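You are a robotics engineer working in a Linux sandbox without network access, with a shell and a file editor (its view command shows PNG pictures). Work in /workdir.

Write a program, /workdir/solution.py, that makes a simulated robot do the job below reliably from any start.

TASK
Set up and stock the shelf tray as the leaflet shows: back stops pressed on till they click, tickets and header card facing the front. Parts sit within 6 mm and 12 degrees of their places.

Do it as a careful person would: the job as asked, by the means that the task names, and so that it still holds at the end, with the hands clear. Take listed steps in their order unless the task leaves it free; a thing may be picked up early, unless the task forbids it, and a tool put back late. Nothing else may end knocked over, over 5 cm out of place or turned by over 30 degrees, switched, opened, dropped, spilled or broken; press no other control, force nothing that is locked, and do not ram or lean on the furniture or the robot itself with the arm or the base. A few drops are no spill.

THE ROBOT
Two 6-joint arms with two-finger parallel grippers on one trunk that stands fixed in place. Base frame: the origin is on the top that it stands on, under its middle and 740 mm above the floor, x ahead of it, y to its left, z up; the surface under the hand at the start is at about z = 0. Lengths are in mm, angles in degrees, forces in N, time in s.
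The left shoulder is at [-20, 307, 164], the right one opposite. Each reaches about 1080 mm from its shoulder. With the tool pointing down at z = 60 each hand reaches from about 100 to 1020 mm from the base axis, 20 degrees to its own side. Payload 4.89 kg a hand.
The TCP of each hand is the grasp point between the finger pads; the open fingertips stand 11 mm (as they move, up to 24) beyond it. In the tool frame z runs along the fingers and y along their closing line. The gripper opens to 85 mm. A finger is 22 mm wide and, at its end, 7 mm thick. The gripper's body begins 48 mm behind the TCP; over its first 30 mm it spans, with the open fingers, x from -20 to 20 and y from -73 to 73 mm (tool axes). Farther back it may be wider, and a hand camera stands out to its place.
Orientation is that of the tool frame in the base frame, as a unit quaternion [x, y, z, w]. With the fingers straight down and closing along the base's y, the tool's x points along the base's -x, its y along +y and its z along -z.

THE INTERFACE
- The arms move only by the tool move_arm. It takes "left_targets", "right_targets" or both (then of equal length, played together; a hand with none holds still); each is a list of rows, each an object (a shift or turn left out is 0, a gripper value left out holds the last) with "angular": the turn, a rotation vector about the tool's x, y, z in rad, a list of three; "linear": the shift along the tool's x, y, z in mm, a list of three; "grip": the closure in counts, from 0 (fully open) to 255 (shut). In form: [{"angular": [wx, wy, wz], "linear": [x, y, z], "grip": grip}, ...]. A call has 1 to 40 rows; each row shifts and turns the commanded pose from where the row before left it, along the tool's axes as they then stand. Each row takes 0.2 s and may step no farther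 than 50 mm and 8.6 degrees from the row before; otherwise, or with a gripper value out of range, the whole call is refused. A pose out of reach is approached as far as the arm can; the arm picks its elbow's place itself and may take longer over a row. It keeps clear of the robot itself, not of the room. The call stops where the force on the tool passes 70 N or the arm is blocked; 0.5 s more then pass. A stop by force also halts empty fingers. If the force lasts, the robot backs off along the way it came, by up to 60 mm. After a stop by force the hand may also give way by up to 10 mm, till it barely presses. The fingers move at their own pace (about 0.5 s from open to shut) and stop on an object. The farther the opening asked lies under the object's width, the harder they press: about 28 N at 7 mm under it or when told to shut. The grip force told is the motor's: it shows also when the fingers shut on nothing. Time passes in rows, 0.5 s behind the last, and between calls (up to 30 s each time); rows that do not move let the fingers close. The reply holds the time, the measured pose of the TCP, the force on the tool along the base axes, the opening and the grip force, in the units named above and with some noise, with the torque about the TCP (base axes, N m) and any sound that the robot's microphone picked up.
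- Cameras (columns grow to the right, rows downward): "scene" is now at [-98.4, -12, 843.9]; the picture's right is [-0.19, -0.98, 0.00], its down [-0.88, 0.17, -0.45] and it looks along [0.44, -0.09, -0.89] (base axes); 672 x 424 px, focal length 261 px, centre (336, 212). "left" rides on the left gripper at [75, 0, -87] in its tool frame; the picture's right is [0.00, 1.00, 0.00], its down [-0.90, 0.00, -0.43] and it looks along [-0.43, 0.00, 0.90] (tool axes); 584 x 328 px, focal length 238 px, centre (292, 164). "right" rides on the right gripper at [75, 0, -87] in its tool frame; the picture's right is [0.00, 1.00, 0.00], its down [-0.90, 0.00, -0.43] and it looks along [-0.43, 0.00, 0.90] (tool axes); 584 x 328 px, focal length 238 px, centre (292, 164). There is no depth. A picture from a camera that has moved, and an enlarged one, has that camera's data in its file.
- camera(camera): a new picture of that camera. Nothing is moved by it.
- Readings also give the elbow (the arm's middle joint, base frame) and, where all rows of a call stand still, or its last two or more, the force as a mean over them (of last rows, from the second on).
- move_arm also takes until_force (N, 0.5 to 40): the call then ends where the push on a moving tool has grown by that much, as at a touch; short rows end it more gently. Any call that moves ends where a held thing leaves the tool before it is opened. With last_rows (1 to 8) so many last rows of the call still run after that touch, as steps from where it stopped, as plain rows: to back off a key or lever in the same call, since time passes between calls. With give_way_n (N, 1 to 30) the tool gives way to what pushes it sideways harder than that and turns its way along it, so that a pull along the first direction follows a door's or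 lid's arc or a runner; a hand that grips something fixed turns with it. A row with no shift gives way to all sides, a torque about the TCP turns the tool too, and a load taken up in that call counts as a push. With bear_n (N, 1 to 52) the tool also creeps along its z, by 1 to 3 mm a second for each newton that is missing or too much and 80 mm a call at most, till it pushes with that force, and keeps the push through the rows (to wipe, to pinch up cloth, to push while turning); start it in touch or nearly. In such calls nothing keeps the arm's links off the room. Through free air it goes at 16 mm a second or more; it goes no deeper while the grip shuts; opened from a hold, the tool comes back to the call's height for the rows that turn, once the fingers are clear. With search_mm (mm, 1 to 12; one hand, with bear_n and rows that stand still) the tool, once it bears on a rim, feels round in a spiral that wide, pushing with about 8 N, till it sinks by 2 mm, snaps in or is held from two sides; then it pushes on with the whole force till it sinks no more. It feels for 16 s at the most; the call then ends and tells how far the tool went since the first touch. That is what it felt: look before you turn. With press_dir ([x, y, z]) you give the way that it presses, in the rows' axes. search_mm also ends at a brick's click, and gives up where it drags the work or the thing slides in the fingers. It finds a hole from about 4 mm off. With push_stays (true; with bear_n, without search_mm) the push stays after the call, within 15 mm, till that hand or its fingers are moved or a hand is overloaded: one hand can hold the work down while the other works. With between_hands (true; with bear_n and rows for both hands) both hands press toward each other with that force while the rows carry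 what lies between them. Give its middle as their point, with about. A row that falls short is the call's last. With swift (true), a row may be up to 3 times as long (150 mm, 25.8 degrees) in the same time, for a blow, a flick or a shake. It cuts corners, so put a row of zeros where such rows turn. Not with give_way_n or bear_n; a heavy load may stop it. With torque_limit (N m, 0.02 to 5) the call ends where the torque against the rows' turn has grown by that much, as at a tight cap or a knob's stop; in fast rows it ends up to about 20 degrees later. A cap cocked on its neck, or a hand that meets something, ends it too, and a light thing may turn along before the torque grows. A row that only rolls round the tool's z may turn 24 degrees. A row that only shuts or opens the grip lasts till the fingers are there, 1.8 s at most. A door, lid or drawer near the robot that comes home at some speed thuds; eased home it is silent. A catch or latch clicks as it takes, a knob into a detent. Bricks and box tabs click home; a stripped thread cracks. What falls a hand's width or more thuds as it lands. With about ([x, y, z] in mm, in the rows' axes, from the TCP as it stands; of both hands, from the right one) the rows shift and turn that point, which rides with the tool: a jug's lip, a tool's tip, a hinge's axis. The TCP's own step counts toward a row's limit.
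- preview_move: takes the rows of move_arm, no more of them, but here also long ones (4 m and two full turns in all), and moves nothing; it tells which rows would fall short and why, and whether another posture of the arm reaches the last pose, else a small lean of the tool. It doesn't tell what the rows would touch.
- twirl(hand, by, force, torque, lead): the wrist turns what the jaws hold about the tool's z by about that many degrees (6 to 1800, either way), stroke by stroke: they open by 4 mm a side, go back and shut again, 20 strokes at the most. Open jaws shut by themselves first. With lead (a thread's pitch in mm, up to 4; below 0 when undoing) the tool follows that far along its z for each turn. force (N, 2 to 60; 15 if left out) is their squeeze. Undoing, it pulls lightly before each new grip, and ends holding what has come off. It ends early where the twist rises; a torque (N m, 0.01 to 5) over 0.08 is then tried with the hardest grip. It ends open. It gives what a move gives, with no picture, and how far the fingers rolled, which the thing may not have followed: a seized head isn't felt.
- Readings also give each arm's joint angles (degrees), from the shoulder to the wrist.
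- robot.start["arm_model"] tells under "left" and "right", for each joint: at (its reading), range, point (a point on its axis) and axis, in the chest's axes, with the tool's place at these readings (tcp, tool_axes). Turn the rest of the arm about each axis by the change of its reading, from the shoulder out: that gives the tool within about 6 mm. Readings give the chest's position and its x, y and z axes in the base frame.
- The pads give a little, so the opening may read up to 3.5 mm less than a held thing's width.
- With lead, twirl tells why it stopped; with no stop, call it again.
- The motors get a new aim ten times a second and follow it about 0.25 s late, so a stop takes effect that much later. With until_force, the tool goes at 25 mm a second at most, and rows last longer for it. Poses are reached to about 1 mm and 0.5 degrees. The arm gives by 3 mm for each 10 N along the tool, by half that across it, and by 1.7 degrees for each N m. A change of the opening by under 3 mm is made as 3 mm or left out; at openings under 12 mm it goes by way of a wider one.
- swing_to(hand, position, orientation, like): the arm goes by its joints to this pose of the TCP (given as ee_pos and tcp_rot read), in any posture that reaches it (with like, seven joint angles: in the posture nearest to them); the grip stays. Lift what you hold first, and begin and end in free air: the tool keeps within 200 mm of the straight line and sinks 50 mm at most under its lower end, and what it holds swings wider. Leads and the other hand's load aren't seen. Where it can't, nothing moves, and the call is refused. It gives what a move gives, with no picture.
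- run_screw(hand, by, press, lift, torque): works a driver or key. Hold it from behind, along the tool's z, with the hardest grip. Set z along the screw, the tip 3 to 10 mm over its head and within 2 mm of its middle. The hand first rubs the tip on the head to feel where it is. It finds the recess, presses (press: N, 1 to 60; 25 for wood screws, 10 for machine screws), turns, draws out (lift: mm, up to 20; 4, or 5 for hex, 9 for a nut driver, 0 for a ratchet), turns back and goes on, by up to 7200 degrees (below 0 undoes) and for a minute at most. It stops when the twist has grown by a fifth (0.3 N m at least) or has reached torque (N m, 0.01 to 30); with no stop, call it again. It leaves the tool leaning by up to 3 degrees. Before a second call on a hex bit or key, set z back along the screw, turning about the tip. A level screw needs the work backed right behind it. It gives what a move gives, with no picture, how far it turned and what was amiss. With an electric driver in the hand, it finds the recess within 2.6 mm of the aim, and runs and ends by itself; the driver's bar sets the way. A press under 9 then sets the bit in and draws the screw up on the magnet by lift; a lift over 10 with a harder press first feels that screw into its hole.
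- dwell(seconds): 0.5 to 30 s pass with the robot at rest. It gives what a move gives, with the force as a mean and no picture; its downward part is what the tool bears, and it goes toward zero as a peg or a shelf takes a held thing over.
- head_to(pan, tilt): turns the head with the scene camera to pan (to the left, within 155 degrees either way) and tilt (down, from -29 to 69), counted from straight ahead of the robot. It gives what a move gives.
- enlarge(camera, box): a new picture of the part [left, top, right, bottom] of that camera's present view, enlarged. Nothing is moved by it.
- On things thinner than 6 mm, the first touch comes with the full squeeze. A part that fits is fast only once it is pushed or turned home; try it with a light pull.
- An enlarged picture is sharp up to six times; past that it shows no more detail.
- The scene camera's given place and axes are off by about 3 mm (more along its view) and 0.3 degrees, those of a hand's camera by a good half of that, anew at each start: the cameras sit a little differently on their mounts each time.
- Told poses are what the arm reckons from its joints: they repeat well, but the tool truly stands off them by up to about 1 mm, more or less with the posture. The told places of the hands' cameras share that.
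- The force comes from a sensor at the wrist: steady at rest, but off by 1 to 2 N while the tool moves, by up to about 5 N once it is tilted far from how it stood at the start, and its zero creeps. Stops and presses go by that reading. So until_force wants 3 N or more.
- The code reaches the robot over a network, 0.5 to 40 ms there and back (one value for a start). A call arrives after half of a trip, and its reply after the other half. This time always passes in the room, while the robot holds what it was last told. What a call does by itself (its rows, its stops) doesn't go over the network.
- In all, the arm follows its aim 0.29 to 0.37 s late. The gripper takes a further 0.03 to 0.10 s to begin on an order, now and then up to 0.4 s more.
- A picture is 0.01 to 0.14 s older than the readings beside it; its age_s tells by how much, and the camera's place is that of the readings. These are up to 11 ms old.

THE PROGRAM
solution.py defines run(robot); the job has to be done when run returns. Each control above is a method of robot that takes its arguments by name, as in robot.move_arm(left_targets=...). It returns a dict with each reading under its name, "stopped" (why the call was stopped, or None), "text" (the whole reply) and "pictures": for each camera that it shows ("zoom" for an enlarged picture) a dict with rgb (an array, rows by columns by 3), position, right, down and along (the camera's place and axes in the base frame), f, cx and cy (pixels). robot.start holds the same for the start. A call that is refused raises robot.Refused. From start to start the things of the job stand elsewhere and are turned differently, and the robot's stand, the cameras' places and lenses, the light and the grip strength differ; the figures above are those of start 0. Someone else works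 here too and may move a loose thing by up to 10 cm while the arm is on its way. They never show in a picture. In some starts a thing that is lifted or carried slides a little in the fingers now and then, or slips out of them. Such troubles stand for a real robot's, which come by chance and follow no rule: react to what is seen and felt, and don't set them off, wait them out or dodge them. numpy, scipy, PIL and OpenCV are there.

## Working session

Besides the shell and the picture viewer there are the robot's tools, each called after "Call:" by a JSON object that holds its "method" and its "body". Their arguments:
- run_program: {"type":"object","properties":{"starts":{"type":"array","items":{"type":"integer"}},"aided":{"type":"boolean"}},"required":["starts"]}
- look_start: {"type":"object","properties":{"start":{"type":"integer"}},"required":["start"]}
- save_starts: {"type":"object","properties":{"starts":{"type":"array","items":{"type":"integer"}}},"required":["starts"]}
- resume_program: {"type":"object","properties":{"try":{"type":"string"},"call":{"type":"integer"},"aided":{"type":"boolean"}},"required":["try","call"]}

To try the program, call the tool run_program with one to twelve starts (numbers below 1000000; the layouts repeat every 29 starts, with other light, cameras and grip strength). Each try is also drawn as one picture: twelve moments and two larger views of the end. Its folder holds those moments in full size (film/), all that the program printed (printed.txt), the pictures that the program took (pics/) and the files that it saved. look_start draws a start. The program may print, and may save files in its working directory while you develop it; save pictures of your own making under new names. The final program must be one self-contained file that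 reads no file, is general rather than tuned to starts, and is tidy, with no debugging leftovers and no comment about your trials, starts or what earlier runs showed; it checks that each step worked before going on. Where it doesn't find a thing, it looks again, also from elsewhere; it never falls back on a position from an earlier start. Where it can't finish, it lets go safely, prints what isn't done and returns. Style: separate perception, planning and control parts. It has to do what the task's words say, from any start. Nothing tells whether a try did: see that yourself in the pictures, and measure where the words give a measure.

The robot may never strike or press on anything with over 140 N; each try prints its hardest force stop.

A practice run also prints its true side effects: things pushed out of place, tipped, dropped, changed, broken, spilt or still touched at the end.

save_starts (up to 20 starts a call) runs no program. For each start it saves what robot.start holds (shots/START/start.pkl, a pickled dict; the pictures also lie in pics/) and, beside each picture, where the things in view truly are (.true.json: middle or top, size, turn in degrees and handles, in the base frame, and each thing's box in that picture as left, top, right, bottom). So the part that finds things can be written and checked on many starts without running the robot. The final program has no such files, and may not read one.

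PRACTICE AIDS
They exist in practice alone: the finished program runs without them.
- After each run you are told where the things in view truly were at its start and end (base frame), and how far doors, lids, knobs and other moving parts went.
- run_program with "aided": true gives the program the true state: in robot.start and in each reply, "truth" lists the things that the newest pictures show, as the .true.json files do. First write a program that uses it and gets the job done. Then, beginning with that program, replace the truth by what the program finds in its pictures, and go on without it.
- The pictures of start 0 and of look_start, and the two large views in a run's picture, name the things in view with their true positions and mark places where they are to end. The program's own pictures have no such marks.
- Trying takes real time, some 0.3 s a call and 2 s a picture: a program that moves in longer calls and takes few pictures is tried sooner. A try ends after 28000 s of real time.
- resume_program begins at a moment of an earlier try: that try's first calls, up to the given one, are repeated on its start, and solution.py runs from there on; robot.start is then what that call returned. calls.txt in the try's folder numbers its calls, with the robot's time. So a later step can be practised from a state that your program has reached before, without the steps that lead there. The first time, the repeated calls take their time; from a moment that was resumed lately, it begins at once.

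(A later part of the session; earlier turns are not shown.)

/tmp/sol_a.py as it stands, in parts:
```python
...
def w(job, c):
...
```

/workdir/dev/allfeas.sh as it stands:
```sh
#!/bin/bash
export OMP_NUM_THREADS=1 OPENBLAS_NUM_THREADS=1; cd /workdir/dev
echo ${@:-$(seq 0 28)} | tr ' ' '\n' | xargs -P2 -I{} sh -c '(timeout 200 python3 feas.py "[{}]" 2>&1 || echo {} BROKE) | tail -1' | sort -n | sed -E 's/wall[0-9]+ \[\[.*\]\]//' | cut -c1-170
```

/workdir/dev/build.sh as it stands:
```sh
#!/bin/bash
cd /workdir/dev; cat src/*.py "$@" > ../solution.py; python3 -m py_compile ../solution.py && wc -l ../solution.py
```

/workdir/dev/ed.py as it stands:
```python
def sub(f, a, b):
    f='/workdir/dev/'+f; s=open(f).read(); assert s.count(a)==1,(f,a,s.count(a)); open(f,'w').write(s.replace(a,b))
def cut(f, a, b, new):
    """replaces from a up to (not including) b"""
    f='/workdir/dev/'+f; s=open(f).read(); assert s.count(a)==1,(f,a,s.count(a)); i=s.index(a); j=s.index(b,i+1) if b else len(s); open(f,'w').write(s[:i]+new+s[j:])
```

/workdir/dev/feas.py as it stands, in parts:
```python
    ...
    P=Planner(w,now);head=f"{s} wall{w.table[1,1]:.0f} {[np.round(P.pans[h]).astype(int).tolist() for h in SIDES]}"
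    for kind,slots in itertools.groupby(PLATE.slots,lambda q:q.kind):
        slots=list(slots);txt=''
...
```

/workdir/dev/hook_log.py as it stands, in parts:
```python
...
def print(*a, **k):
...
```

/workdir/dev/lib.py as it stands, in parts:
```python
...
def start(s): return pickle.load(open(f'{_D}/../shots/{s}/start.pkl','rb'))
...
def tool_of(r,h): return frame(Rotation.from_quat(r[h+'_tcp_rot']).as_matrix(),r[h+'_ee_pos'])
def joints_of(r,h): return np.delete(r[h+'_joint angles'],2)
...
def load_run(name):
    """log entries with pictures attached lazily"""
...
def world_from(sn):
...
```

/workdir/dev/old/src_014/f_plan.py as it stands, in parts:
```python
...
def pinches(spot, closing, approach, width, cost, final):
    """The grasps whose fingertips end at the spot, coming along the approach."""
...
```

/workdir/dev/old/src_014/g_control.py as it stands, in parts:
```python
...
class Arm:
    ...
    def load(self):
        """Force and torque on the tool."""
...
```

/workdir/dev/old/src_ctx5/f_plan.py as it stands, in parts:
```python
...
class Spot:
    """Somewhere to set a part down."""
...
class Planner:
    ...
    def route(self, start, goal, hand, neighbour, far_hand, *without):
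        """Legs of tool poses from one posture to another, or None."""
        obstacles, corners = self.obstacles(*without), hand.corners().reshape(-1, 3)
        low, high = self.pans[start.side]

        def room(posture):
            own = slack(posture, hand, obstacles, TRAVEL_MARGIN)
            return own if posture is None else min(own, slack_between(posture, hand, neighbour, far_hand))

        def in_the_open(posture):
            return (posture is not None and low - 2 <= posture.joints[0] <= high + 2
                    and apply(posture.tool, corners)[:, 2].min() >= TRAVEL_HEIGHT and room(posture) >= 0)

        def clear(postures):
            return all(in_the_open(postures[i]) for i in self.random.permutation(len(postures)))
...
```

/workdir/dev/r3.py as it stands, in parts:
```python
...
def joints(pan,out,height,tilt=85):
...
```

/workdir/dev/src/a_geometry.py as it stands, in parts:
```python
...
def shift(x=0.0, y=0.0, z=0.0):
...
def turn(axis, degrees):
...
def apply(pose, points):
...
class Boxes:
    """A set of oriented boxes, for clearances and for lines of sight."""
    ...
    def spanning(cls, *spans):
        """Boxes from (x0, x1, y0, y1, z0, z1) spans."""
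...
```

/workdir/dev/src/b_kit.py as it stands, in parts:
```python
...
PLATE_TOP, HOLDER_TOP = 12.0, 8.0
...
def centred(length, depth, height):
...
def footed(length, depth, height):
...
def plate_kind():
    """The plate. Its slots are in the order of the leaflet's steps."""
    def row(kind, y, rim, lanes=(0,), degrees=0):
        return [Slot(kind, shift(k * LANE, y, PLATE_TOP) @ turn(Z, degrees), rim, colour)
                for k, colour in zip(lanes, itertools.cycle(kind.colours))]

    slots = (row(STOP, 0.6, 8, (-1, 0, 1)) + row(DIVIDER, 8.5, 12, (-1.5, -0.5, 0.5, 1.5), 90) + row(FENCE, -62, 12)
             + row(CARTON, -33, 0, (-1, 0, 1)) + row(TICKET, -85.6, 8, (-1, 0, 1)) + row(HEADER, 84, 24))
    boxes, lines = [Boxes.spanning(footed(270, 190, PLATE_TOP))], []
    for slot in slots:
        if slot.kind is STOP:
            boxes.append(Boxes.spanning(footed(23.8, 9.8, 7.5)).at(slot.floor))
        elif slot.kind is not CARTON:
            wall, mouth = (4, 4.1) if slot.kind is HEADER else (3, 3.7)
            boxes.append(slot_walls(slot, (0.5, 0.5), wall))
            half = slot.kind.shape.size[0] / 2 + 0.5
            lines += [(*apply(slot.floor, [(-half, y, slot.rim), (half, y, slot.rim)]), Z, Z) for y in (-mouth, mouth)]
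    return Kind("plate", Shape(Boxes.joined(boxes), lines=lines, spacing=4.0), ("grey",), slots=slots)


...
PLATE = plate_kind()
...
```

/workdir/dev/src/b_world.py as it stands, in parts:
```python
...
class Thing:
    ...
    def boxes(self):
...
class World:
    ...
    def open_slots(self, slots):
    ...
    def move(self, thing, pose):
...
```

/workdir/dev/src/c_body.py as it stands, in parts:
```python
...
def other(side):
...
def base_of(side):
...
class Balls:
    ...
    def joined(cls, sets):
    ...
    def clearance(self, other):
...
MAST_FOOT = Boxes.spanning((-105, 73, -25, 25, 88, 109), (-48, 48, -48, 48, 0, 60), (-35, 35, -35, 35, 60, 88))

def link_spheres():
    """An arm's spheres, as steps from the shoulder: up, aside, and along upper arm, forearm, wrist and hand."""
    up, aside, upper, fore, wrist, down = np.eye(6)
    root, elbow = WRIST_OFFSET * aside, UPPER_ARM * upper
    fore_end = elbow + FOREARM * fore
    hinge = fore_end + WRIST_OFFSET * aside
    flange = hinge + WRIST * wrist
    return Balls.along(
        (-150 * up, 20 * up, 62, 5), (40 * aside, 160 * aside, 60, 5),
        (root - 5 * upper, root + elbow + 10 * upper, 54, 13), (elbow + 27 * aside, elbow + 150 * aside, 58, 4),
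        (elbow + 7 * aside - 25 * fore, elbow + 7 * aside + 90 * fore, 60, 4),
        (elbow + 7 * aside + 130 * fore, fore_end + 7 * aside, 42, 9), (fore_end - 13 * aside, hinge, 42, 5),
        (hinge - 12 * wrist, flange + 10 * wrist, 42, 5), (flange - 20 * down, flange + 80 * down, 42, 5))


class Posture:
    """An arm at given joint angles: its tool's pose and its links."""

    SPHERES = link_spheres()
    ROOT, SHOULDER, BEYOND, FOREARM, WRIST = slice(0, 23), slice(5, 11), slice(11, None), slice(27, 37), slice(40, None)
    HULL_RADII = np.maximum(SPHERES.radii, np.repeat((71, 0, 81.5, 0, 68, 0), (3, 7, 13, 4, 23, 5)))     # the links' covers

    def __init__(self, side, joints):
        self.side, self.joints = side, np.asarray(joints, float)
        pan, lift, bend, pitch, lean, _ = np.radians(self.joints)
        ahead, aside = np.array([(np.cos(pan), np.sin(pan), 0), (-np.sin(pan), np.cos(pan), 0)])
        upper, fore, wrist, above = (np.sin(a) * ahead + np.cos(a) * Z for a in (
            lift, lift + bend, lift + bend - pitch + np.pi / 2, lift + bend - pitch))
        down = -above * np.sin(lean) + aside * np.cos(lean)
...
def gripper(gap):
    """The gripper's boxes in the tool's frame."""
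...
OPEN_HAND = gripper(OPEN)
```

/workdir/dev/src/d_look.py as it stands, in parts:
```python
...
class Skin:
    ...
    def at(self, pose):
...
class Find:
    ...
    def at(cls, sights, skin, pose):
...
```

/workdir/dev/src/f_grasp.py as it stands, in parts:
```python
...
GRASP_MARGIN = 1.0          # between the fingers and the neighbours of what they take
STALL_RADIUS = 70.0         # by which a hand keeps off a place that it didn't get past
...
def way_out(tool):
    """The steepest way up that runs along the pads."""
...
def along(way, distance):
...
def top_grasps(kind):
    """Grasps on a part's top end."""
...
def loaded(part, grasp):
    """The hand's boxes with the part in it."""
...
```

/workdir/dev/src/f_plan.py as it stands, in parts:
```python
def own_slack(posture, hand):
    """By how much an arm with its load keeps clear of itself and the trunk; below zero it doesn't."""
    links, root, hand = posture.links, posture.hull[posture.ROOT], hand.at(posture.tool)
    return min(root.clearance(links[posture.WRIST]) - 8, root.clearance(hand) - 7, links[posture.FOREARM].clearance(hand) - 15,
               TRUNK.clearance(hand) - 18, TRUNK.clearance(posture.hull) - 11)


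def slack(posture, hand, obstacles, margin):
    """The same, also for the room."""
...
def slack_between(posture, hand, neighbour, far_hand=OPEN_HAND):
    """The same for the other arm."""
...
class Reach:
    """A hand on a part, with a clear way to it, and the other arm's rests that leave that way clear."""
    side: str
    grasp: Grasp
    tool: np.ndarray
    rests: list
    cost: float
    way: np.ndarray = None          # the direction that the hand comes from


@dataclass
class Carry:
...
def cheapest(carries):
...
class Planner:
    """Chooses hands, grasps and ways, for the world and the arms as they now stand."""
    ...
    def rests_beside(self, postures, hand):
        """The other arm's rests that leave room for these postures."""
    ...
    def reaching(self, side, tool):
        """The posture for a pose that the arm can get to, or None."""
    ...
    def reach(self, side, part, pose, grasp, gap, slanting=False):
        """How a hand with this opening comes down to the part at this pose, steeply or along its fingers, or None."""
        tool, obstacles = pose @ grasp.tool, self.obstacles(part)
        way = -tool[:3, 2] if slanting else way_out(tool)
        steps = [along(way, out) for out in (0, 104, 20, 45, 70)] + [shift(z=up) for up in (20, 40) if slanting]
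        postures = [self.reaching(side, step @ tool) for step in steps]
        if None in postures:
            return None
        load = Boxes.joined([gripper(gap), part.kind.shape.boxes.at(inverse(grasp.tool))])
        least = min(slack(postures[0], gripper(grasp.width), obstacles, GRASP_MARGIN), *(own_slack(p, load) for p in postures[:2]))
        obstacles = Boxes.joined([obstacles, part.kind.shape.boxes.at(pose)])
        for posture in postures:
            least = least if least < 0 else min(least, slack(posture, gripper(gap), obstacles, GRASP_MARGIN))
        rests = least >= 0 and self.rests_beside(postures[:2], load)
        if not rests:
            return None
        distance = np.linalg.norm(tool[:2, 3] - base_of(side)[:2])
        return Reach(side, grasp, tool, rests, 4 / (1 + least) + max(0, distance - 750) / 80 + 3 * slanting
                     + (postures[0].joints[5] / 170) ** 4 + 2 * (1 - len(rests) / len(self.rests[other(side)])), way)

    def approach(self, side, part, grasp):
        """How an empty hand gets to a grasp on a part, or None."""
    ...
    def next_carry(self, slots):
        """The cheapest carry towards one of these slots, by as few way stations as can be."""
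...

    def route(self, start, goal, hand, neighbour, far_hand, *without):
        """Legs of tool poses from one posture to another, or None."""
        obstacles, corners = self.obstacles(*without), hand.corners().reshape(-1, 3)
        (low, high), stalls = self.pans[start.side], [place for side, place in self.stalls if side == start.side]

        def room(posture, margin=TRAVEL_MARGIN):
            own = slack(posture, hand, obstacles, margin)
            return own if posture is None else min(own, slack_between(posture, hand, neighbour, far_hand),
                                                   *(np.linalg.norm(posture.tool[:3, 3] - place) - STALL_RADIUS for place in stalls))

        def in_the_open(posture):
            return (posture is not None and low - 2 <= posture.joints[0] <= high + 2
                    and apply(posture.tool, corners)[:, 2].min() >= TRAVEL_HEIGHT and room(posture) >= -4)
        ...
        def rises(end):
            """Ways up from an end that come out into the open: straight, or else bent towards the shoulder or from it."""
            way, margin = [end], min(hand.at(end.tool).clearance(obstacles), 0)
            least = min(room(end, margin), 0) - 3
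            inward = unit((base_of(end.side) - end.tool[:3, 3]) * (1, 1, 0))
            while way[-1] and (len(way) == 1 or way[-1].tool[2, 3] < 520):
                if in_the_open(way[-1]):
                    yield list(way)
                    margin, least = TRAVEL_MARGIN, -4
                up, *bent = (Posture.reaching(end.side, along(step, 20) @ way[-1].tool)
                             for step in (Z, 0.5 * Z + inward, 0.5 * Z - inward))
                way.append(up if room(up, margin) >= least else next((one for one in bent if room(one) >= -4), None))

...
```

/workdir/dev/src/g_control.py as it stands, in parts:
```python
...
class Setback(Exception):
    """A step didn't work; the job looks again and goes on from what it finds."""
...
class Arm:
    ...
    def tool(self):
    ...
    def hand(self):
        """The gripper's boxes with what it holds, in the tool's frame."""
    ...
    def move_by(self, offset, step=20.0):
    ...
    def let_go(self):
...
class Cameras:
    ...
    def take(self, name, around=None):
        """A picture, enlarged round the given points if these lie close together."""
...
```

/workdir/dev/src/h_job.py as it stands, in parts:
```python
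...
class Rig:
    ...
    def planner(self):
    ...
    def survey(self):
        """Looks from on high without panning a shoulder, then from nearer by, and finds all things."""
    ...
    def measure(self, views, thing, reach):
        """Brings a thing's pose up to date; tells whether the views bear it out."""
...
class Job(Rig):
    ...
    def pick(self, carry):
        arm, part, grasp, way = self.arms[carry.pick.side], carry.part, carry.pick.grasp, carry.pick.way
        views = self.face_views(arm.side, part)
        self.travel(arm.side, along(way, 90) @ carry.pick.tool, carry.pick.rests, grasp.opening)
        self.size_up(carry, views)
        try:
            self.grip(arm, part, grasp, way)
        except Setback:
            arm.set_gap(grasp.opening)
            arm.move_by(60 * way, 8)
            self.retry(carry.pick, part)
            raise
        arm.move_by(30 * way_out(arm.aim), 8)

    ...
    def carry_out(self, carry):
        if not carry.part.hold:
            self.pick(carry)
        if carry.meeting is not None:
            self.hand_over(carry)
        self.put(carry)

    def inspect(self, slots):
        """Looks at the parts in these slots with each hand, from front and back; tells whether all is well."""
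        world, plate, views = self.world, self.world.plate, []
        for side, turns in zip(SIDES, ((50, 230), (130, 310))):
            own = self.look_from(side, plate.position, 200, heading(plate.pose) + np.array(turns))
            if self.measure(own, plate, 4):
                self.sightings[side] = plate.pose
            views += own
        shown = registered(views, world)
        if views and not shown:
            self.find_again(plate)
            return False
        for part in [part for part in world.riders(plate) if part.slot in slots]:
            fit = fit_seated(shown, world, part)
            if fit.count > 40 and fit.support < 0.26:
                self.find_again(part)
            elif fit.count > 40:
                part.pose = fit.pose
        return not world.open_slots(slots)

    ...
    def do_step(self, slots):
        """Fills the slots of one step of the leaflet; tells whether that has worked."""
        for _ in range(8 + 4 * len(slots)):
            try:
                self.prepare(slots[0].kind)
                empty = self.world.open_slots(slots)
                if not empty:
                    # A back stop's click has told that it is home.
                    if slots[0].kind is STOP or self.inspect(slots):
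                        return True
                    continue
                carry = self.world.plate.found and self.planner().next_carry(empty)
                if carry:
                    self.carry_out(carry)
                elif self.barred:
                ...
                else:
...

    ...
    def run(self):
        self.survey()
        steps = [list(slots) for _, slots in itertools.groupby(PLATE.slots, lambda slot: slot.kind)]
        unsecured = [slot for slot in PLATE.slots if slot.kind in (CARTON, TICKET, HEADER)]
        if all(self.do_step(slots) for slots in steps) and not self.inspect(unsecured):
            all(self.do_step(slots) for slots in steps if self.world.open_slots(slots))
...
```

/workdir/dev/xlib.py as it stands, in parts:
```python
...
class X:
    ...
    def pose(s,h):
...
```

```bash
cd /workdir/dev; sed -n 44,54p src/f_grasp.py; sed -n 40,60p feas.py; cat > /tmp/e1.py <<'EOF'
import sys; sys.path.insert(0,'/workdir/dev')
from ed import *
sub('src/c_body.py','''

def link_spheres():''','''# Round each arm's column, a held part meets the shoulder joint farther out than its visible housing.
TURRETS = Boxes.joined(Boxes.spanning(centred(208, 56, 148)).at(shift(*base_of(side)) @ turn(Z, degrees))
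                       for side in SIDES for degrees in range(0, 180, 30))


def link_spheres():''')
sub('src/c_body.py','np.repeat((71, 0, 81.5, 0, 68, 0), (3, 7, 13, 4, 23, 5))','np.repeat((71, 0, 81.5, 93, 0, 68, 0), (3, 7, 10, 3, 4, 23, 5))')
sub('src/f_plan.py','TRUNK.clearance(posture.hull) - 11)','TRUNK.clearance(posture.hull) - 11, hand.clearance(TURRETS) - 3)')
sub('src/f_plan.py','''    way: np.ndarray = None          # the direction that the hand comes from
''','''    way: np.ndarray = None          # the direction that the hand comes from
    lift: np.ndarray = None         # its first move once it has the part
''')
sub('src/f_plan.py','''        steps = [along(way, out) for out in (0, 104, 20, 45, 70)] + [shift(z=up) for up in (20, 40) if slanting]
''','''        lift = way_out(tool) if part.slot else way
        steps = [along(way, out) for out in (0, 104, 20, 45, 70)] + [along(lift, up) for up in (20, 40) if lift is not way]
''')
sub('src/f_plan.py','''*(own_slack(p, load) for p in postures[:2]))
        obstacles = Boxes.joined([obstacles, part.kind.shape.boxes.at(pose)])
        for posture in postures:
            least = least if least < 0 else min(least, slack(posture, gripper(gap), obstacles, GRASP_MARGIN))
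''','''own_slack(postures[1], load))
        obstacles = Boxes.joined([obstacles, part.kind.shape.boxes.at(pose)])
        for posture in postures:
            least = least if least < 0 else min(least, slack(posture, gripper(gap), obstacles, GRASP_MARGIN), own_slack(posture, load))
''')
sub('src/f_plan.py','len(self.rests[other(side)])), way)','len(self.rests[other(side)])), way, 30 * lift)')
sub('src/f_plan.py','''        lift = way_out(tool) if part.slot else way
''','''        lift = way_out(tool) if slanting and part.slot else way
''')
sub('src/h_job.py','arm.move_by(30 * way_out(arm.aim), 8)','arm.move_by(carry.pick.lift, 8)')
sub('src/f_plan.py','''        (low, high), stalls = self.pans[start.side], [place for side, place in self.stalls if side == start.side]
''','''        low, high = self.pans[start.side]
        stalls = [(place, min(STALL_RADIUS, np.linalg.norm(start.tool[:3, 3] - place)))
                  for side, place in self.stalls if side == start.side]
''')
sub('src/f_plan.py','- place) - STALL_RADIUS for place in stalls','- place) - radius for place, radius in stalls')
EOF
python3 /tmp/e1.py
```

```text
    return sorted({sign * value for value in values for sign in (-1, 1)})


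def pinches(spot, closing, approach, width, cost, **flags):
    """The grasps whose fingertips end at the spot, coming along the approach."""
    for axis, (play, more) in itertools.product((closing, -closing), ((13, 0), (7, 3))):
        tool = frame(np.column_stack([np.cross(axis, approach), axis, approach]), spot)
        yield Grasp(tool @ shift(z=-fingertip(width)), width, min(max(width + play, 13), OPEN), cost + more, **flags)


# Closing axis, depth of the fingertips, offsets across, leans, cost, fit for the tray.
            if cy is None:
                slot=empty[0];p=next(p for p in w.loose_parts if p.kind is kind and p.colour==slot.colour);txt+=f'FAIL({p.name}@{p.position[:2].round()})';p.pose,p.carrier,p.slot=w.plate.pose@slot.seat,w.plate,slot;continue
            p=cy.part;a,b=(Posture.reaching(r.side,shift(z=40)@r.tool) for r in (cy.pick,cy.put))
            r=cy.meeting is not None or next((r for r in (P.route(a,b,loaded(p,cy.pick.grasp),q,OPEN_HAND,p) for q in cy.put.rests) if r),None)
            txt+=f"{cy.pick.side[0]}{'H' if cy.meeting is not None else ''}{cy.cost:.0f}"+('!' if r is None else '+' if r is not True and len(r)>3 else '')+('' if cy.spot.carrier is w.plate else '>')
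            now[b.side]=b;now[other(b.side)]=min(cy.put.rests,key=lambda q:abs(q.joints[0]-now[q.side].joints[0]))
            vars(p).update(vars(cy.spot))
        out.append(txt)
        if len(sys.argv)>2: print(txt,{h:(now[h].joints[0].round(),np.round(P.pans[h]).tolist()) for h in SIDES},f"{time.time()-t0:.0f}s",flush=True)
    print(head,' '.join(out),f'{time.time()-t0:.0f}s',flush=True)
```

```bash
cd /workdir/dev; cat > /tmp/e1.py <<'EOF'
import sys; sys.path.insert(0,'/workdir/dev')
from ed import *
sub('src/f_plan.py','''    def route(self, start''','''    def tray_pull(self):
        """A short pull on the empty tray's middle post, if the mast leaves an upright hand no room at some slot."""
        plate, obstacles = self.world.plate, self.world.obstacles(self.world.plate)
        hands = [[gripper(grasp.release).at(plate.pose @ slot.seat @ grasp.tool) for grasp in top_grasps(slot.kind)
                  if grasp.final and grasp.tool[2, 2] < -0.999] for slot in PLATE.slots]

        def room(offset):
            return min(max(min(hand.at(shift(*offset + up * Z)).clearance(MAST_FOOT, 10) for up in (0, 25, 50))
                           for hand in ways) for ways in hands)

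        if room(0 * X) > 3:
            return None
        offsets = [apply(turn(Z, degrees), length * X) for length in (20, 30, 40) for degrees in range(-90, 91, 30)]
        offsets = [offset for offset in offsets if plate.boxes.at(shift(*offset)).clearance(obstacles) > 12]
        grasps = list(pinches(PLATE.slots[1].floor[:3, 3] + 1.5 * Z, Y, -Z, POST[1], 0, low=True))
        for offset in sorted(offsets, key=lambda offset: np.linalg.norm(offset) / 10 - room(offset))[:3]:
            spot = Spot(shift(*offset) @ plate.pose)
            carry = cheapest(Carry(plate, spot, pick, put, grasp.cost + pick.cost) for grasp in grasps for side in SIDES
                             for pick in filter(None, [self.approach(side, plate, grasp)])
                             for put in filter(None, [self.reach(side, plate, spot.pose, grasp, grasp.release)]))
            if carry:
                carry.pick.lift = offset
                return carry
        return None

    def route(self, start''')
sub('src/b_kit.py','footed(23.8, 9.8, 7.5)','footed(*POST)')
sub('src/h_job.py','''    def inspect(self, slots):''','''    def draw_tray_clear(self):
        carry = self.world.plate.found and self.planner().tray_pull()
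        if carry:
            arm = self.arms[carry.pick.side]
            self.pick(carry)
            arm.let_go()
            self.world.move(carry.part, carry.spot.pose)
            arm.move_by(80 * Z, 15)
            self.measure([self.cameras.take(arm.side)], carry.part, 7)

    def inspect(self, slots):''')
sub('src/h_job.py','''        self.survey()
''','''        self.survey()
        with contextlib.suppress(Setback):
            self.draw_tray_clear()
''')
EOF
python3 /tmp/e1.py; grep -n "PLATE_TOP =\|PLATE_TOP,.*=" -B3 -A3 src/b_kit.py | head -20
```

```text
7-
8-COLOURS = ("purple", "green", "red")        # of the lanes, left to right, seen from the front
9-LANE = 74.1                                 # from one lane to the next
10:PLATE_TOP, HOLDER_TOP = 12.0, 8.0
11-
12-
13-class Shape:
```

```bash
cd /workdir/dev; cat > /tmp/e1.py <<'EOF'
import sys; sys.path.insert(0,'/workdir/dev')
from ed import *
sub('src/b_kit.py','''PLATE_TOP, HOLDER_TOP = 12.0, 8.0
''','''PLATE_TOP, HOLDER_TOP = 12.0, 8.0
POST = (23.8, 9.8, 7.5)                     # that a back stop is pressed on
''')
cut('src/h_job.py','''    def draw_tray_clear(self):''','''    def inspect(self, slots):''','''    def draw_tray_clear(self):
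        """Pulls the empty tray a little away from the mast, where that is needed."""
        carry = self.world.plate.found and self.planner().tray_pull()
        if not carry:
            return
        arm = self.arms[carry.pick.side]
        with contextlib.suppress(Setback):
            self.pick(carry)
        if arm.hold:
            arm.let_go()
            carry.part.found = True
            arm.move_by(80 * Z, 15)

''')
sub('feas.py','''    for kind,slots in itertools''','''    cy=P.tray_pull()
    if cy: out.append(f'pull{cy.pick.side[0]}{cy.pick.lift[:2].round()}'); w.move(w.plate,cy.spot.pose)
    for kind,slots in itertools''')
EOF
python3 /tmp/e1.py; cat > /tmp/t4.py <<'EOF'
import sys; sys.path.insert(0,'/workdir/dev')
from lib import *
R=load_run('033_start103'); e=[p for p in R['pics'] if p['n']==87][0]; w=world_from(e['world']); st=[x for x in R['log'] if x['n']==84][0]['state']
P=Planner(w,{h:Posture(h,joints_of(st,h)) for h in SIDES})
c=P.next_carry(w.open_slots(PLATE.slots[:3])); print(c.part.position,c.pick.side,c.pick.grasp.tool[:3,2],c.pick.grasp.width,c.pick.lift,c.cost,c.spot.pose[:3,3])
a,b=Posture.reaching(c.pick.side,shift(*c.pick.lift)@c.pick.tool),Posture.reaching(c.put.side,shift(z=90)@c.put.tool)
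r=P.route(a,b,loaded(c.part,c.pick.grasp),c.put.rests[0],OPEN_HAND,c.part); print(r and [t[:3,3].round() for t in r[0]])
EOF
python3 /tmp/t4.py; time ./allfeas.sh
```

```text
[123.87104462 333.29487001  36.        ] left [ 0.          0.64278761 -0.76604444] 43.6 [ 14.63525828 -12.55657338  22.98133329] 17.61075932528008 [510. 550.  36.]
[array([145., 315.,  89.]), array([145., 315., 109.]), array([145., 315., 129.]), array([145., 315., 149.]), array([145., 315., 169.]), array([145., 315., 189.])]
0  r2r3l12>r2 r3r3r3r2 l9 r5>r6>r3l4l4 l18>l6FAIL(purple ticket@[ 243. -597.])FAIL(green ticket@[ 275. -451.]) l8+ 128s
1  lH18l11>l2l12>l2 l3r3l3l2 l2 r2l2r3 r4l4l5 r2 31s
2  l2l2r3 l3l3l3r2 l1 r2r3 l4l7r12>l3 r2 18s
3  l2l2rH17 r3r3r3r2 l2 l16!>l16>l9>l2r2r2 r3r3r3 r2 15s
4  l2l12>l2 l3l3l3l1 r1 l9>r2r2r2 l2r2l4 r2 12s
5  l2l11>l2 l3r4r5r7 l2 r2r2r3 l3l4l4 r2 12s
6  l2l2l12>l2 l4r4r5r5 r2 r7>l2r3l3 r3r4r4 r2 12s
7  l2l2l2 r3r3r3r2 r2 r2r2 l10r10>r2r9>r2 r2 12s
8  l2l2r15>l2 l8l2l3l2 l2 l2l2r2 r3r3l3 l2 16s
9  r2r3l11>l2 l3l3l3r2 l1 r2r2l2  r2 9s
10  l22>l12>l2l12>l2l12>l2 l3l2l13l3>r9 l2 r2r2r3 r3l4l7 r2 43s
11  l2r4l18>l2 l3l2l3l2 r2 r12>r2r2l2 l3l3r3 r2 12s
12  r2r2r2 r3r3r3r2 r2 r8>r2r2r3 r4r6l6 r2 9s
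13  l2l12>l2lH16 l5l3l5l3 l2 l2r3l3 l2r2l3 l2 16s
14   l3l3l3l1 r1 l2l3r8 r2l2r3 l1 10s
15  l2l4l12>l2 l3l3l3l2 l2 l11>l2l3r3 r3l6l8 r2 15s
16  l2r3l17>l2 l3l3l3l2 r2 l2r2r3 r2l4l8 r2 14s
17  l2rH19l11>l2 l3l3l3l2 r2 r2r3 r4r4l6 r2 15s
18  l2l2l13>l2 l3l3l3l2 l1 r2l2l2 r2l4l8 r2 14s
19  l2l5l12>l2 l3l4l4l3 l2 r2l2l3 r3r4r4 l3 15s
20  l12>l2 l3l3l3l2 l2 r2r2r3 r3r3r3 l2 13s
21  l2l2l12>l2 l3l3l3l2 l2 l2l2r3 r2l2l3 l2 11s
22  l2l12>l2l12>l2 l3l2r4r3 r1 r2r3r3 r2r2l4 r2 17s
23  l11>l2lH16 l3l2l3l2 l2 r2l3r3 l3r3l4 r2 15s
24  l2l2 r3l3l3l2 r2 r2l2r2 l3l4l4 r2 10s
25  r2r3lH16 l3r3r3r2 l2 r2r2r3  r2 9s
26  l2lH17 l3l3l3l4 l2 l9>l3r3r3 l3l3r5 l2 18s
27  pullr[30.  0.] l2l2l12>l2 l3l2l3l2 r2 r8>r2r2r2 r3l4l11>l3 r2 18s
28  l2l12>l2l12>l2 l6r3r3r2 l2 r2r2 r3r3l5 r2 17s
real	4m54.461s
user	9m26.323s
sys	0m2.156s
```

```bash
cd /workdir/dev; cat > /tmp/t3.py <<'EOF'
import sys; sys.path.insert(0,'/workdir/dev')
from lib import *
import glob
rows=[]
for d in sorted(sum((glob.glob(f'/workdir/runs/{r}_start*') for r in ('028','029','030','031','032','033')),[])):
    try: R=pickle.load(open(d+'/log.pkl','rb'))
    except Exception: continue
    for e in R['log']:
        if e['name']=='move_arm':
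            s=e['state']; h=e['side']; T=tool_of(s,h); c=gripper(round(s[h+'_finger_gap'])).at(T).clearance(TURRETS)
            if c<2: rows.append((round(c),os.path.basename(d),e['n'],h[0],T[:3,3].round().tolist(),s[h+'_force'],e['tag'][:25]))
rows.sort(); print(len(rows))
for r in rows[:14]: print(*r)
EOF
python3 /tmp/t3.py
```

```text
230
-30 032_start83 259 l [43.0, -306.0, 159.0] [0.3, -0.3, -0.5] travel<look_from<look_at<
-25 028_start0 303 l [187.0, -434.0, 198.0] [0.2, 0.6, 0.4] travel<look_from<look_at<
-25 028_start0 406 l [176.0, -414.0, 206.0] [0.0, 0.5, 0.0] travel<look_from<look_at<
-24 028_start0 306 l [160.0, -432.0, 198.0] [-0.1, 0.9, -0.4] travel<look_from<look_at<
-24 028_start0 375 l [121.0, -297.0, 130.0] [-0.1, 0.3, -0.2] move_by<put<carry_out
-23 028_start0 373 l [121.0, -297.0, 50.0] [-0.2, 0.6, 1.3] feel<touch<touch<lower<pu
-23 028_start0 374 l [121.0, -297.0, 50.0] [0.0, 0.3, 0.1] set_gap<let_go<put<carry_
-23 031_start76 318 l [231.0, -406.0, 76.0] [0.4, -0.7, -0.8] move_by<pick<carry_out
-22 028_start0 372 l [121.0, -296.0, 69.0] [0.2, 1.0, 0.2] feel<touch<touch<lower<pu
-22 031_start76 316 l [231.0, -406.0, 46.0] [0.4, -0.8, -0.9] feel<grip<pick<carry_out
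-22 031_start76 317 l [231.0, -406.0, 46.0] [0.0, -1.5, 1.8] set_gap<take_hold<grip<pi
-21 033_start92 139 r [199.0, 432.0, 220.0] [0.7, -0.1, -0.3] travel<look_from<face_vie
-21 033_start92 153 r [196.0, 427.0, 221.0] [0.2, 0.1, -0.5] travel<look_from<face_vie
-20 028_start0 402 l [190.0, -326.0, 69.0] [0.1, 0.5, 0.2] feel<touch<touch<lower<pu
```

```bash
cd /workdir/dev; cat > /tmp/e1.py <<'EOF'
import sys; sys.path.insert(0,'/workdir/dev')
from ed import *
sub('src/f_plan.py',''' hand.clearance(TURRETS) - 3)''',''' load.clearance(TURRETS) - 3)''')
sub('src/f_plan.py','''hand.at(posture.tool)
    return min(root''','''hand.at(posture.tool)
    load = hand[len(OPEN_HAND):]
    return min(root''')
EOF
python3 /tmp/e1.py; python3 /tmp/t4.py; time ./allfeas.sh
```

```text
[123.87104462 333.29487001  36.        ] left [ 0.          0.64278761 -0.76604444] 43.6 [ 14.63525828 -12.55657338  22.98133329] 16.639533050751517 [450. 490.  36.]
[array([145., 315.,  89.]), array([145., 315., 109.]), array([145., 315., 129.]), array([145., 315., 149.]), array([145., 315., 169.])]
0  r2r3l12>r2 r3r3r3r2 l3 r5>r6>r3l4l4 l21>l6l12>l6l17>l5 l8+ 27s
1  lH18l11>l2l12>l2 l3r3l3l2 l2 r2l2r3 r4l4l4 r2 17s
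2  l2l2r3 l3l3l3r2 l1 r2r3 l4l4l8 r2 11s
3  l2l2rH17 r3r3r3r2 l2 l14!>l16>r2r2l4 r3r3r3 r2 13s
4  l2l12>l2 l3l3l3l1 r1 r2r2l3 l2r2l4 r2 11s
5  l2l11>l2 l3r4r4r4 l2 r2r2r3 l3l4l4 r2 16s
6  l2l2l12>l2 l4r4r4r4 r2 r7>l2r3l3 r3r4r4 r2 16s
7  l2l2l2 r3r3r3r2 r2 r2r2 l8r10>r2r9>r2 r2 18s
8  l2l2r15>l2 l8l2l3l2 l2 l2l2r2 r3r3l3 l2 23s
9  r2r3l11>l2 l3l3l3r2 l1 r2r2l2  r2 10s
10  l22>l12>l2l12>l2l12>l2 l3l2l13l10 l2 l8>l2l3r2 r3l4l5 r2 61s
11  l2r4l18>l2 l3l2l3l2 r2 r10>r2r2l2 l3l3r3 r2 16s
12  r2r2r2 r3r3r3r2 r2 r8>r2r2r3 r4r6l6 r2 15s
13  l2l12>l2lH16 l5l3l5l3 l2 l2r3l3 l2r2l3 l2 26s
14   l3l3l3l1 r1 l2l3r8 r2l2r3 l1 11s
15  l2l4l12>l2 l3l3l3l2 l2 l11>l2l3r3 r3l6l6 r2 20s
16  l2r3l16>l2 l3l3l3l2 r2 l2r2r3 r2l4l5 r2 21s
17  l2r3lH18 l3l3l3l2 r2 r2r3 r4r4l6 r2 18s
18  l2l2l12>l2 l3l3l3l2 l1 r2l2l2 r2l4l8 r2 17s
19  l2l5l12>l2 l3l4l4l3 l2 r2l2l3 r3r4r4 l3 21s
20  l12>l2 l3l3l3l2 l2 r2r2r3 r3r3r3 l2 17s
21  l2l2l12>l2 l3l3l3l2 l2 l2l2r3 r2l2l3 l2 18s
22  l2l12>l2l12>l2 l3l2r4r3 r1 r2r3r3 r2r2l4 r2 23s
23  l11>l2lH16 l3l2l3l2 l2 r2l3r3 l3r3l4 r2 22s
24  l2l2 r3l3l3l2 r2 r2l2r2 l3l4l4 r2 14s
25  r2r3lH16 l3r3r3r2 l2 r2r2r3  r2 15s
26  l2lH17 l3l3l3l4 l2 l9>l3r3r3 l3l3r5 l2 22s
27  pullr[30.  0.] l2l2l12>l2 l3l2l3l2 r2 r8>r2r2r2 r3l4l9>l3 r2 28s
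28  l2l12>l2l12>l2 l6r3r3r2 l2 r2r2 r3r3l5 r2 25s
real	5m0.905s
user	9m47.988s
sys	0m2.642s
```

```bash
cd /workdir/dev; cat > /tmp/t5.py <<'EOF'
import sys; sys.path.insert(0,'/workdir/dev')
src=open('/workdir/dev/feas.py').read()
src=src.replace("            txt+=f\"{cy.pick.side[0]}","""            if r is None:
                print(p.name,cy.pick.side,cy.pick.tool[:3,3].round(),cy.pick.tool[:3,2].round(2),a.joints.round(),b.joints.round(),P.pans,[q.joints[0] for q in cy.put.rests],[q.joints[0] for q in cy.pick.rests])
                for q in cy.put.rests:
                    H=loaded(p,cy.pick.grasp)
                    for e in (a,b): print(q.joints[0],[(round(slack(x,H,P.obstacles(p),18)),round(slack_between(x,H,q))) if x else None for x in (Posture.reaching(e.side,shift(z=u)@e.tool) for u in range(0,260,30))])
                sys.exit()
            txt+=f\"{cy.pick.side[0]}""")
sys.argv=['x','[3]']; exec(src)
EOF
python3 /tmp/t5.py
```

```text
purple carton left [ 193. -491.   84.] [-0.59 -0.26 -0.77] [63. 67. 26. 91. 50. 87.] [43. 47. 61. 94. 52. 68.] {'left': [np.float64(-169.1062914248165), np.float64(169.8937085751835)], 'right': [np.float64(-16.0), np.float64(169.0)]} [np.float64(-16.0), np.float64(0.0), np.float64(40.0), np.float64(80.0)] [np.float64(-16.0), np.float64(0.0), np.float64(40.0), np.float64(80.0)]
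-16.0 [(4, 14), (4, 14), (4, 14), None, None, None, None, None, None]
-16.0 [(22, 22), (30, 22), (30, 22), (30, 22), (30, 22), (30, 22), (30, 22), (30, 22), (30, 22)]
0.0 [(4, 14), (4, 14), (4, 14), None, None, None, None, None, None]
0.0 [(22, 22), (30, 22), (30, 22), (30, 22), (30, 22), (30, 22), (30, 22), (30, 22), (30, 22)]
40.0 [(4, 14), (4, 14), (4, 14), None, None, None, None, None, None]
40.0 [(22, 22), (30, 22), (30, 22), (30, 22), (30, 22), (30, 22), (30, 22), (30, 22), (30, 22)]
80.0 [(4, 14), (4, 14), (4, 14), None, None, None, None, None, None]
80.0 [(22, 22), (30, 22), (30, 22), (30, 22), (30, 22), (30, 22), (30, 22), (30, 22), (30, 22)]
```

```bash
cd /workdir/dev; cat > /tmp/e1.py <<'EOF'
import sys; sys.path.insert(0,'/workdir/dev')
from ed import *
sub('src/f_plan.py','''            """Ways up from an end that come out into the open: straight, or else bent towards the shoulder or from it."""''',
'''            """Ways up from an end that come out into the open: straight, or else bent, rather towards the shoulder."""''')
sub('src/f_plan.py','''                up, *bent = (Posture.reaching(end.side, along(step, 20) @ way[-1].tool)
                             for step in (Z, 0.5 * Z + inward, 0.5 * Z - inward))
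''','''                up = Posture.reaching(end.side, shift(z=20) @ way[-1].tool)
                bent = (Posture.reaching(end.side, along(0.5 * Z + apply(turn(Z, degrees), inward), 20) @ way[-1].tool)
                        for degrees in (0, 180, 35, -35, 70, -70))
''')
sub('src/f_plan.py','''    def route(self, start''','''    def passable(self, carry):
        """Whether the hand that picks a part up has a route onwards with it."""
        pick, hand = carry.pick, loaded(carry.part, carry.pick.grasp)
        onward = carry.meeting @ pick.grasp.tool if carry.meeting is not None else shift(z=104) @ carry.put.tool
        start, goal = (Posture.reaching(pick.side, tool) for tool in (shift(*pick.lift) @ pick.tool, onward))
        return bool(start and goal) and any(self.route(start, goal, hand, rest, OPEN_HAND, carry.part) is not None
                                            for rest in self.rests_beside([goal], hand))

    def route(self, start''')
sub('src/h_job.py','''        if not carry.part.hold:
            self.pick(carry)
''','''        if not carry.part.hold:
            if not self.planner().passable(carry):
                self.barred.append((carry.pick.side, carry.pick.tool))
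                raise Setback(f"there is no way on with the {carry.part.name}")
            self.pick(carry)
''')
sub('feas.py','''            p=cy.part;a,b''','''            if not P.passable(cy): txt+='X'
            p=cy.part;a,b''')
EOF
python3 /tmp/e1.py; time ./allfeas.sh 3 0 10 16 13 17 23 25 26 1
```

```text
0  r2r3l12>r2 r3r3r3r2 l3 r5>r6>r3l4l4 l21>l6l12>l6l17>l5 l8+ 48s
1  lH18l11>l2l12>l2 l3r3l3l2 l2 r2l2r3 r4l4l4 r2 30s
3  l2l2rH17 r3r3r3r2 l2 l14>l16>r2r2l4 r3r3r3 r2 25s
10  l22>l12>l2l12>l2l12>l2 l3l2l13l10 l2 l8>l2l3r2 r3l4l5 r2 76s
13  l2l12>l2lH16 l5l3l5l3 l2 l2r3l3 l2r2l3 l2 32s
16  l2r3l16>l2 l3l3l3l2 r2 l2r2r3 r2l4l5 r2 26s
17  l2r3lH18 l3l3l3l2 r2 r2r3 r4r4l6 r2 24s
23  l11>l2lH16 l3l2l3l2 l2 r2l3r3 l3r3l4 r2 21s
25  r2r3lH16 l3r3r3r2 l2 r2r2r3  r2 16s
26  l2lH17 l3l3l3l4 l2 l9>l3r3r3 l3l3r5 l2 25s
real	2m56.417s
user	5m22.628s
sys	0m1.099s
```

```bash
cd /workdir/dev; python3 - <<'EOF'
from ed import *
sub('src/h_job.py','range(8 + 4 * len(slots))','range(12 + 5 * len(slots))')
EOF
./build.sh hook_log.py; cat hook_drop.py | head -50
```

```text
2557 ../solution.py

NAMES={'back stop':(STOP,'orange'),'lane divider':(DIVIDER,'grey'),'front fence':(FENCE,'grey'),'mini liner carton':(CARTON,'purple'),'cotton swab carton':(CARTON,'green'),'fabric plaster carton':(CARTON,'red'),'header card':(HEADER,'teal'),**{c+' price ticket':(TICKET,c) for c in COLOURS}}
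def MAIN(job):
    job.survey()
    for side in SIDES: job.calibrate(side)
    w=job.world;spy=job.arms['left'].robot;rng=np.random.default_rng(int(abs(spy.start['left_ee_pos'][0])*10))
    parts=list(w.loose_parts)
    for p in parts: p.doubtful=False
    order=[p for k,n in ((TICKET,2),(DIVIDER,1),(FENCE,1),(CARTON,2),(STOP,1),(HEADER,1),(TICKET,3),(DIVIDER,4)) for p in ([q for q in parts if q.kind is k][:n] if n<3 else [q for q in parts if q.kind is k][-1:])]
    for p in order:
        try:
            slot=next(q for q in PLATE.slots if q.kind is p.kind and q.colour==p.colour)
            c=job.planner().plan(p,slot,0)
            if not c: continue
            job.pick(c);arm=job.arms[c.pick.side];hold=arm.hold
            legs=job.planner().route(arm.posture,Posture.reaching(arm.side,shift(z=130)@c.put.tool),arm.hand,job.arms[other(arm.side)].posture,OPEN_HAND)
            if not legs: legs=[[arm.aim,shift(z=70)@arm.aim]]
            poses=[arm.aim]
            for leg in legs: poses+=paced([poses[-1]]+leg[1:],40.)
            poses=poses[1:][:rng.integers(3,11)]
            arm.hold=None;arm.play(poses,hold.grasp.width+9);arm.settle()
            p.pose=arm.tool@hold.pose;place=p.position.copy();say('== DROP',w.kit.index(p),p.name,place.round())
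            sides=sorted(SIDES,key=lambda side:side!=arm.side)
            n0=spy.n;views=[]
            for side in sides:
                if len(views)<2: views+=job.look_from(side,place,220,(0,120,240))
            job.cameras.take('scene',Boxes.spanning(centred(400,400,0)).at(shift(*place[:2])).corners())
            others=[q.position for q in w.things if q.kind is p.kind]
            T=[t for e in LOG[n0:] if e['truth'] for t in e['truth'] if NAMES.get(t['name'])==(p.kind,p.colour) and all(np.linalg.norm(t['centre']-o)>14 for o in others)]
            if not T: say('   not seen');continue
            t=min(T,key=lambda t:np.linalg.norm(t['centre'][:2]-place[:2]));say('   truth',t['centre'],t['yaw'],t['tilt']);_print(p.name,t['centre'],t['tilt'])
            pose=shift(*t['centre'])@turn(Z,t['yaw'])@turn(X,t['tilt']);n1=spy.n;views=[]
            p.pose,p.found=pose,True
            for side in sides:
                if len(views)<2: views+=job.look_from(side,p.position,170,(60,180,300),p.boxes.grown(20).corners())
            EVENTS.append(dict(part=w.kit.index(p),place=place,n0=n0,n1=n1,n2=spy.n,truth=t))
            pickle.dump(EVENTS,open('events.pkl','wb'))
        except Setback as e:
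            print('SETBACK',e)
            for arm in job.arms.values():
                arm.hold=None
                with contextlib.suppress(Setback): arm.set_gap(min(arm.gap+8,85));arm.move_by(60*Z)
```

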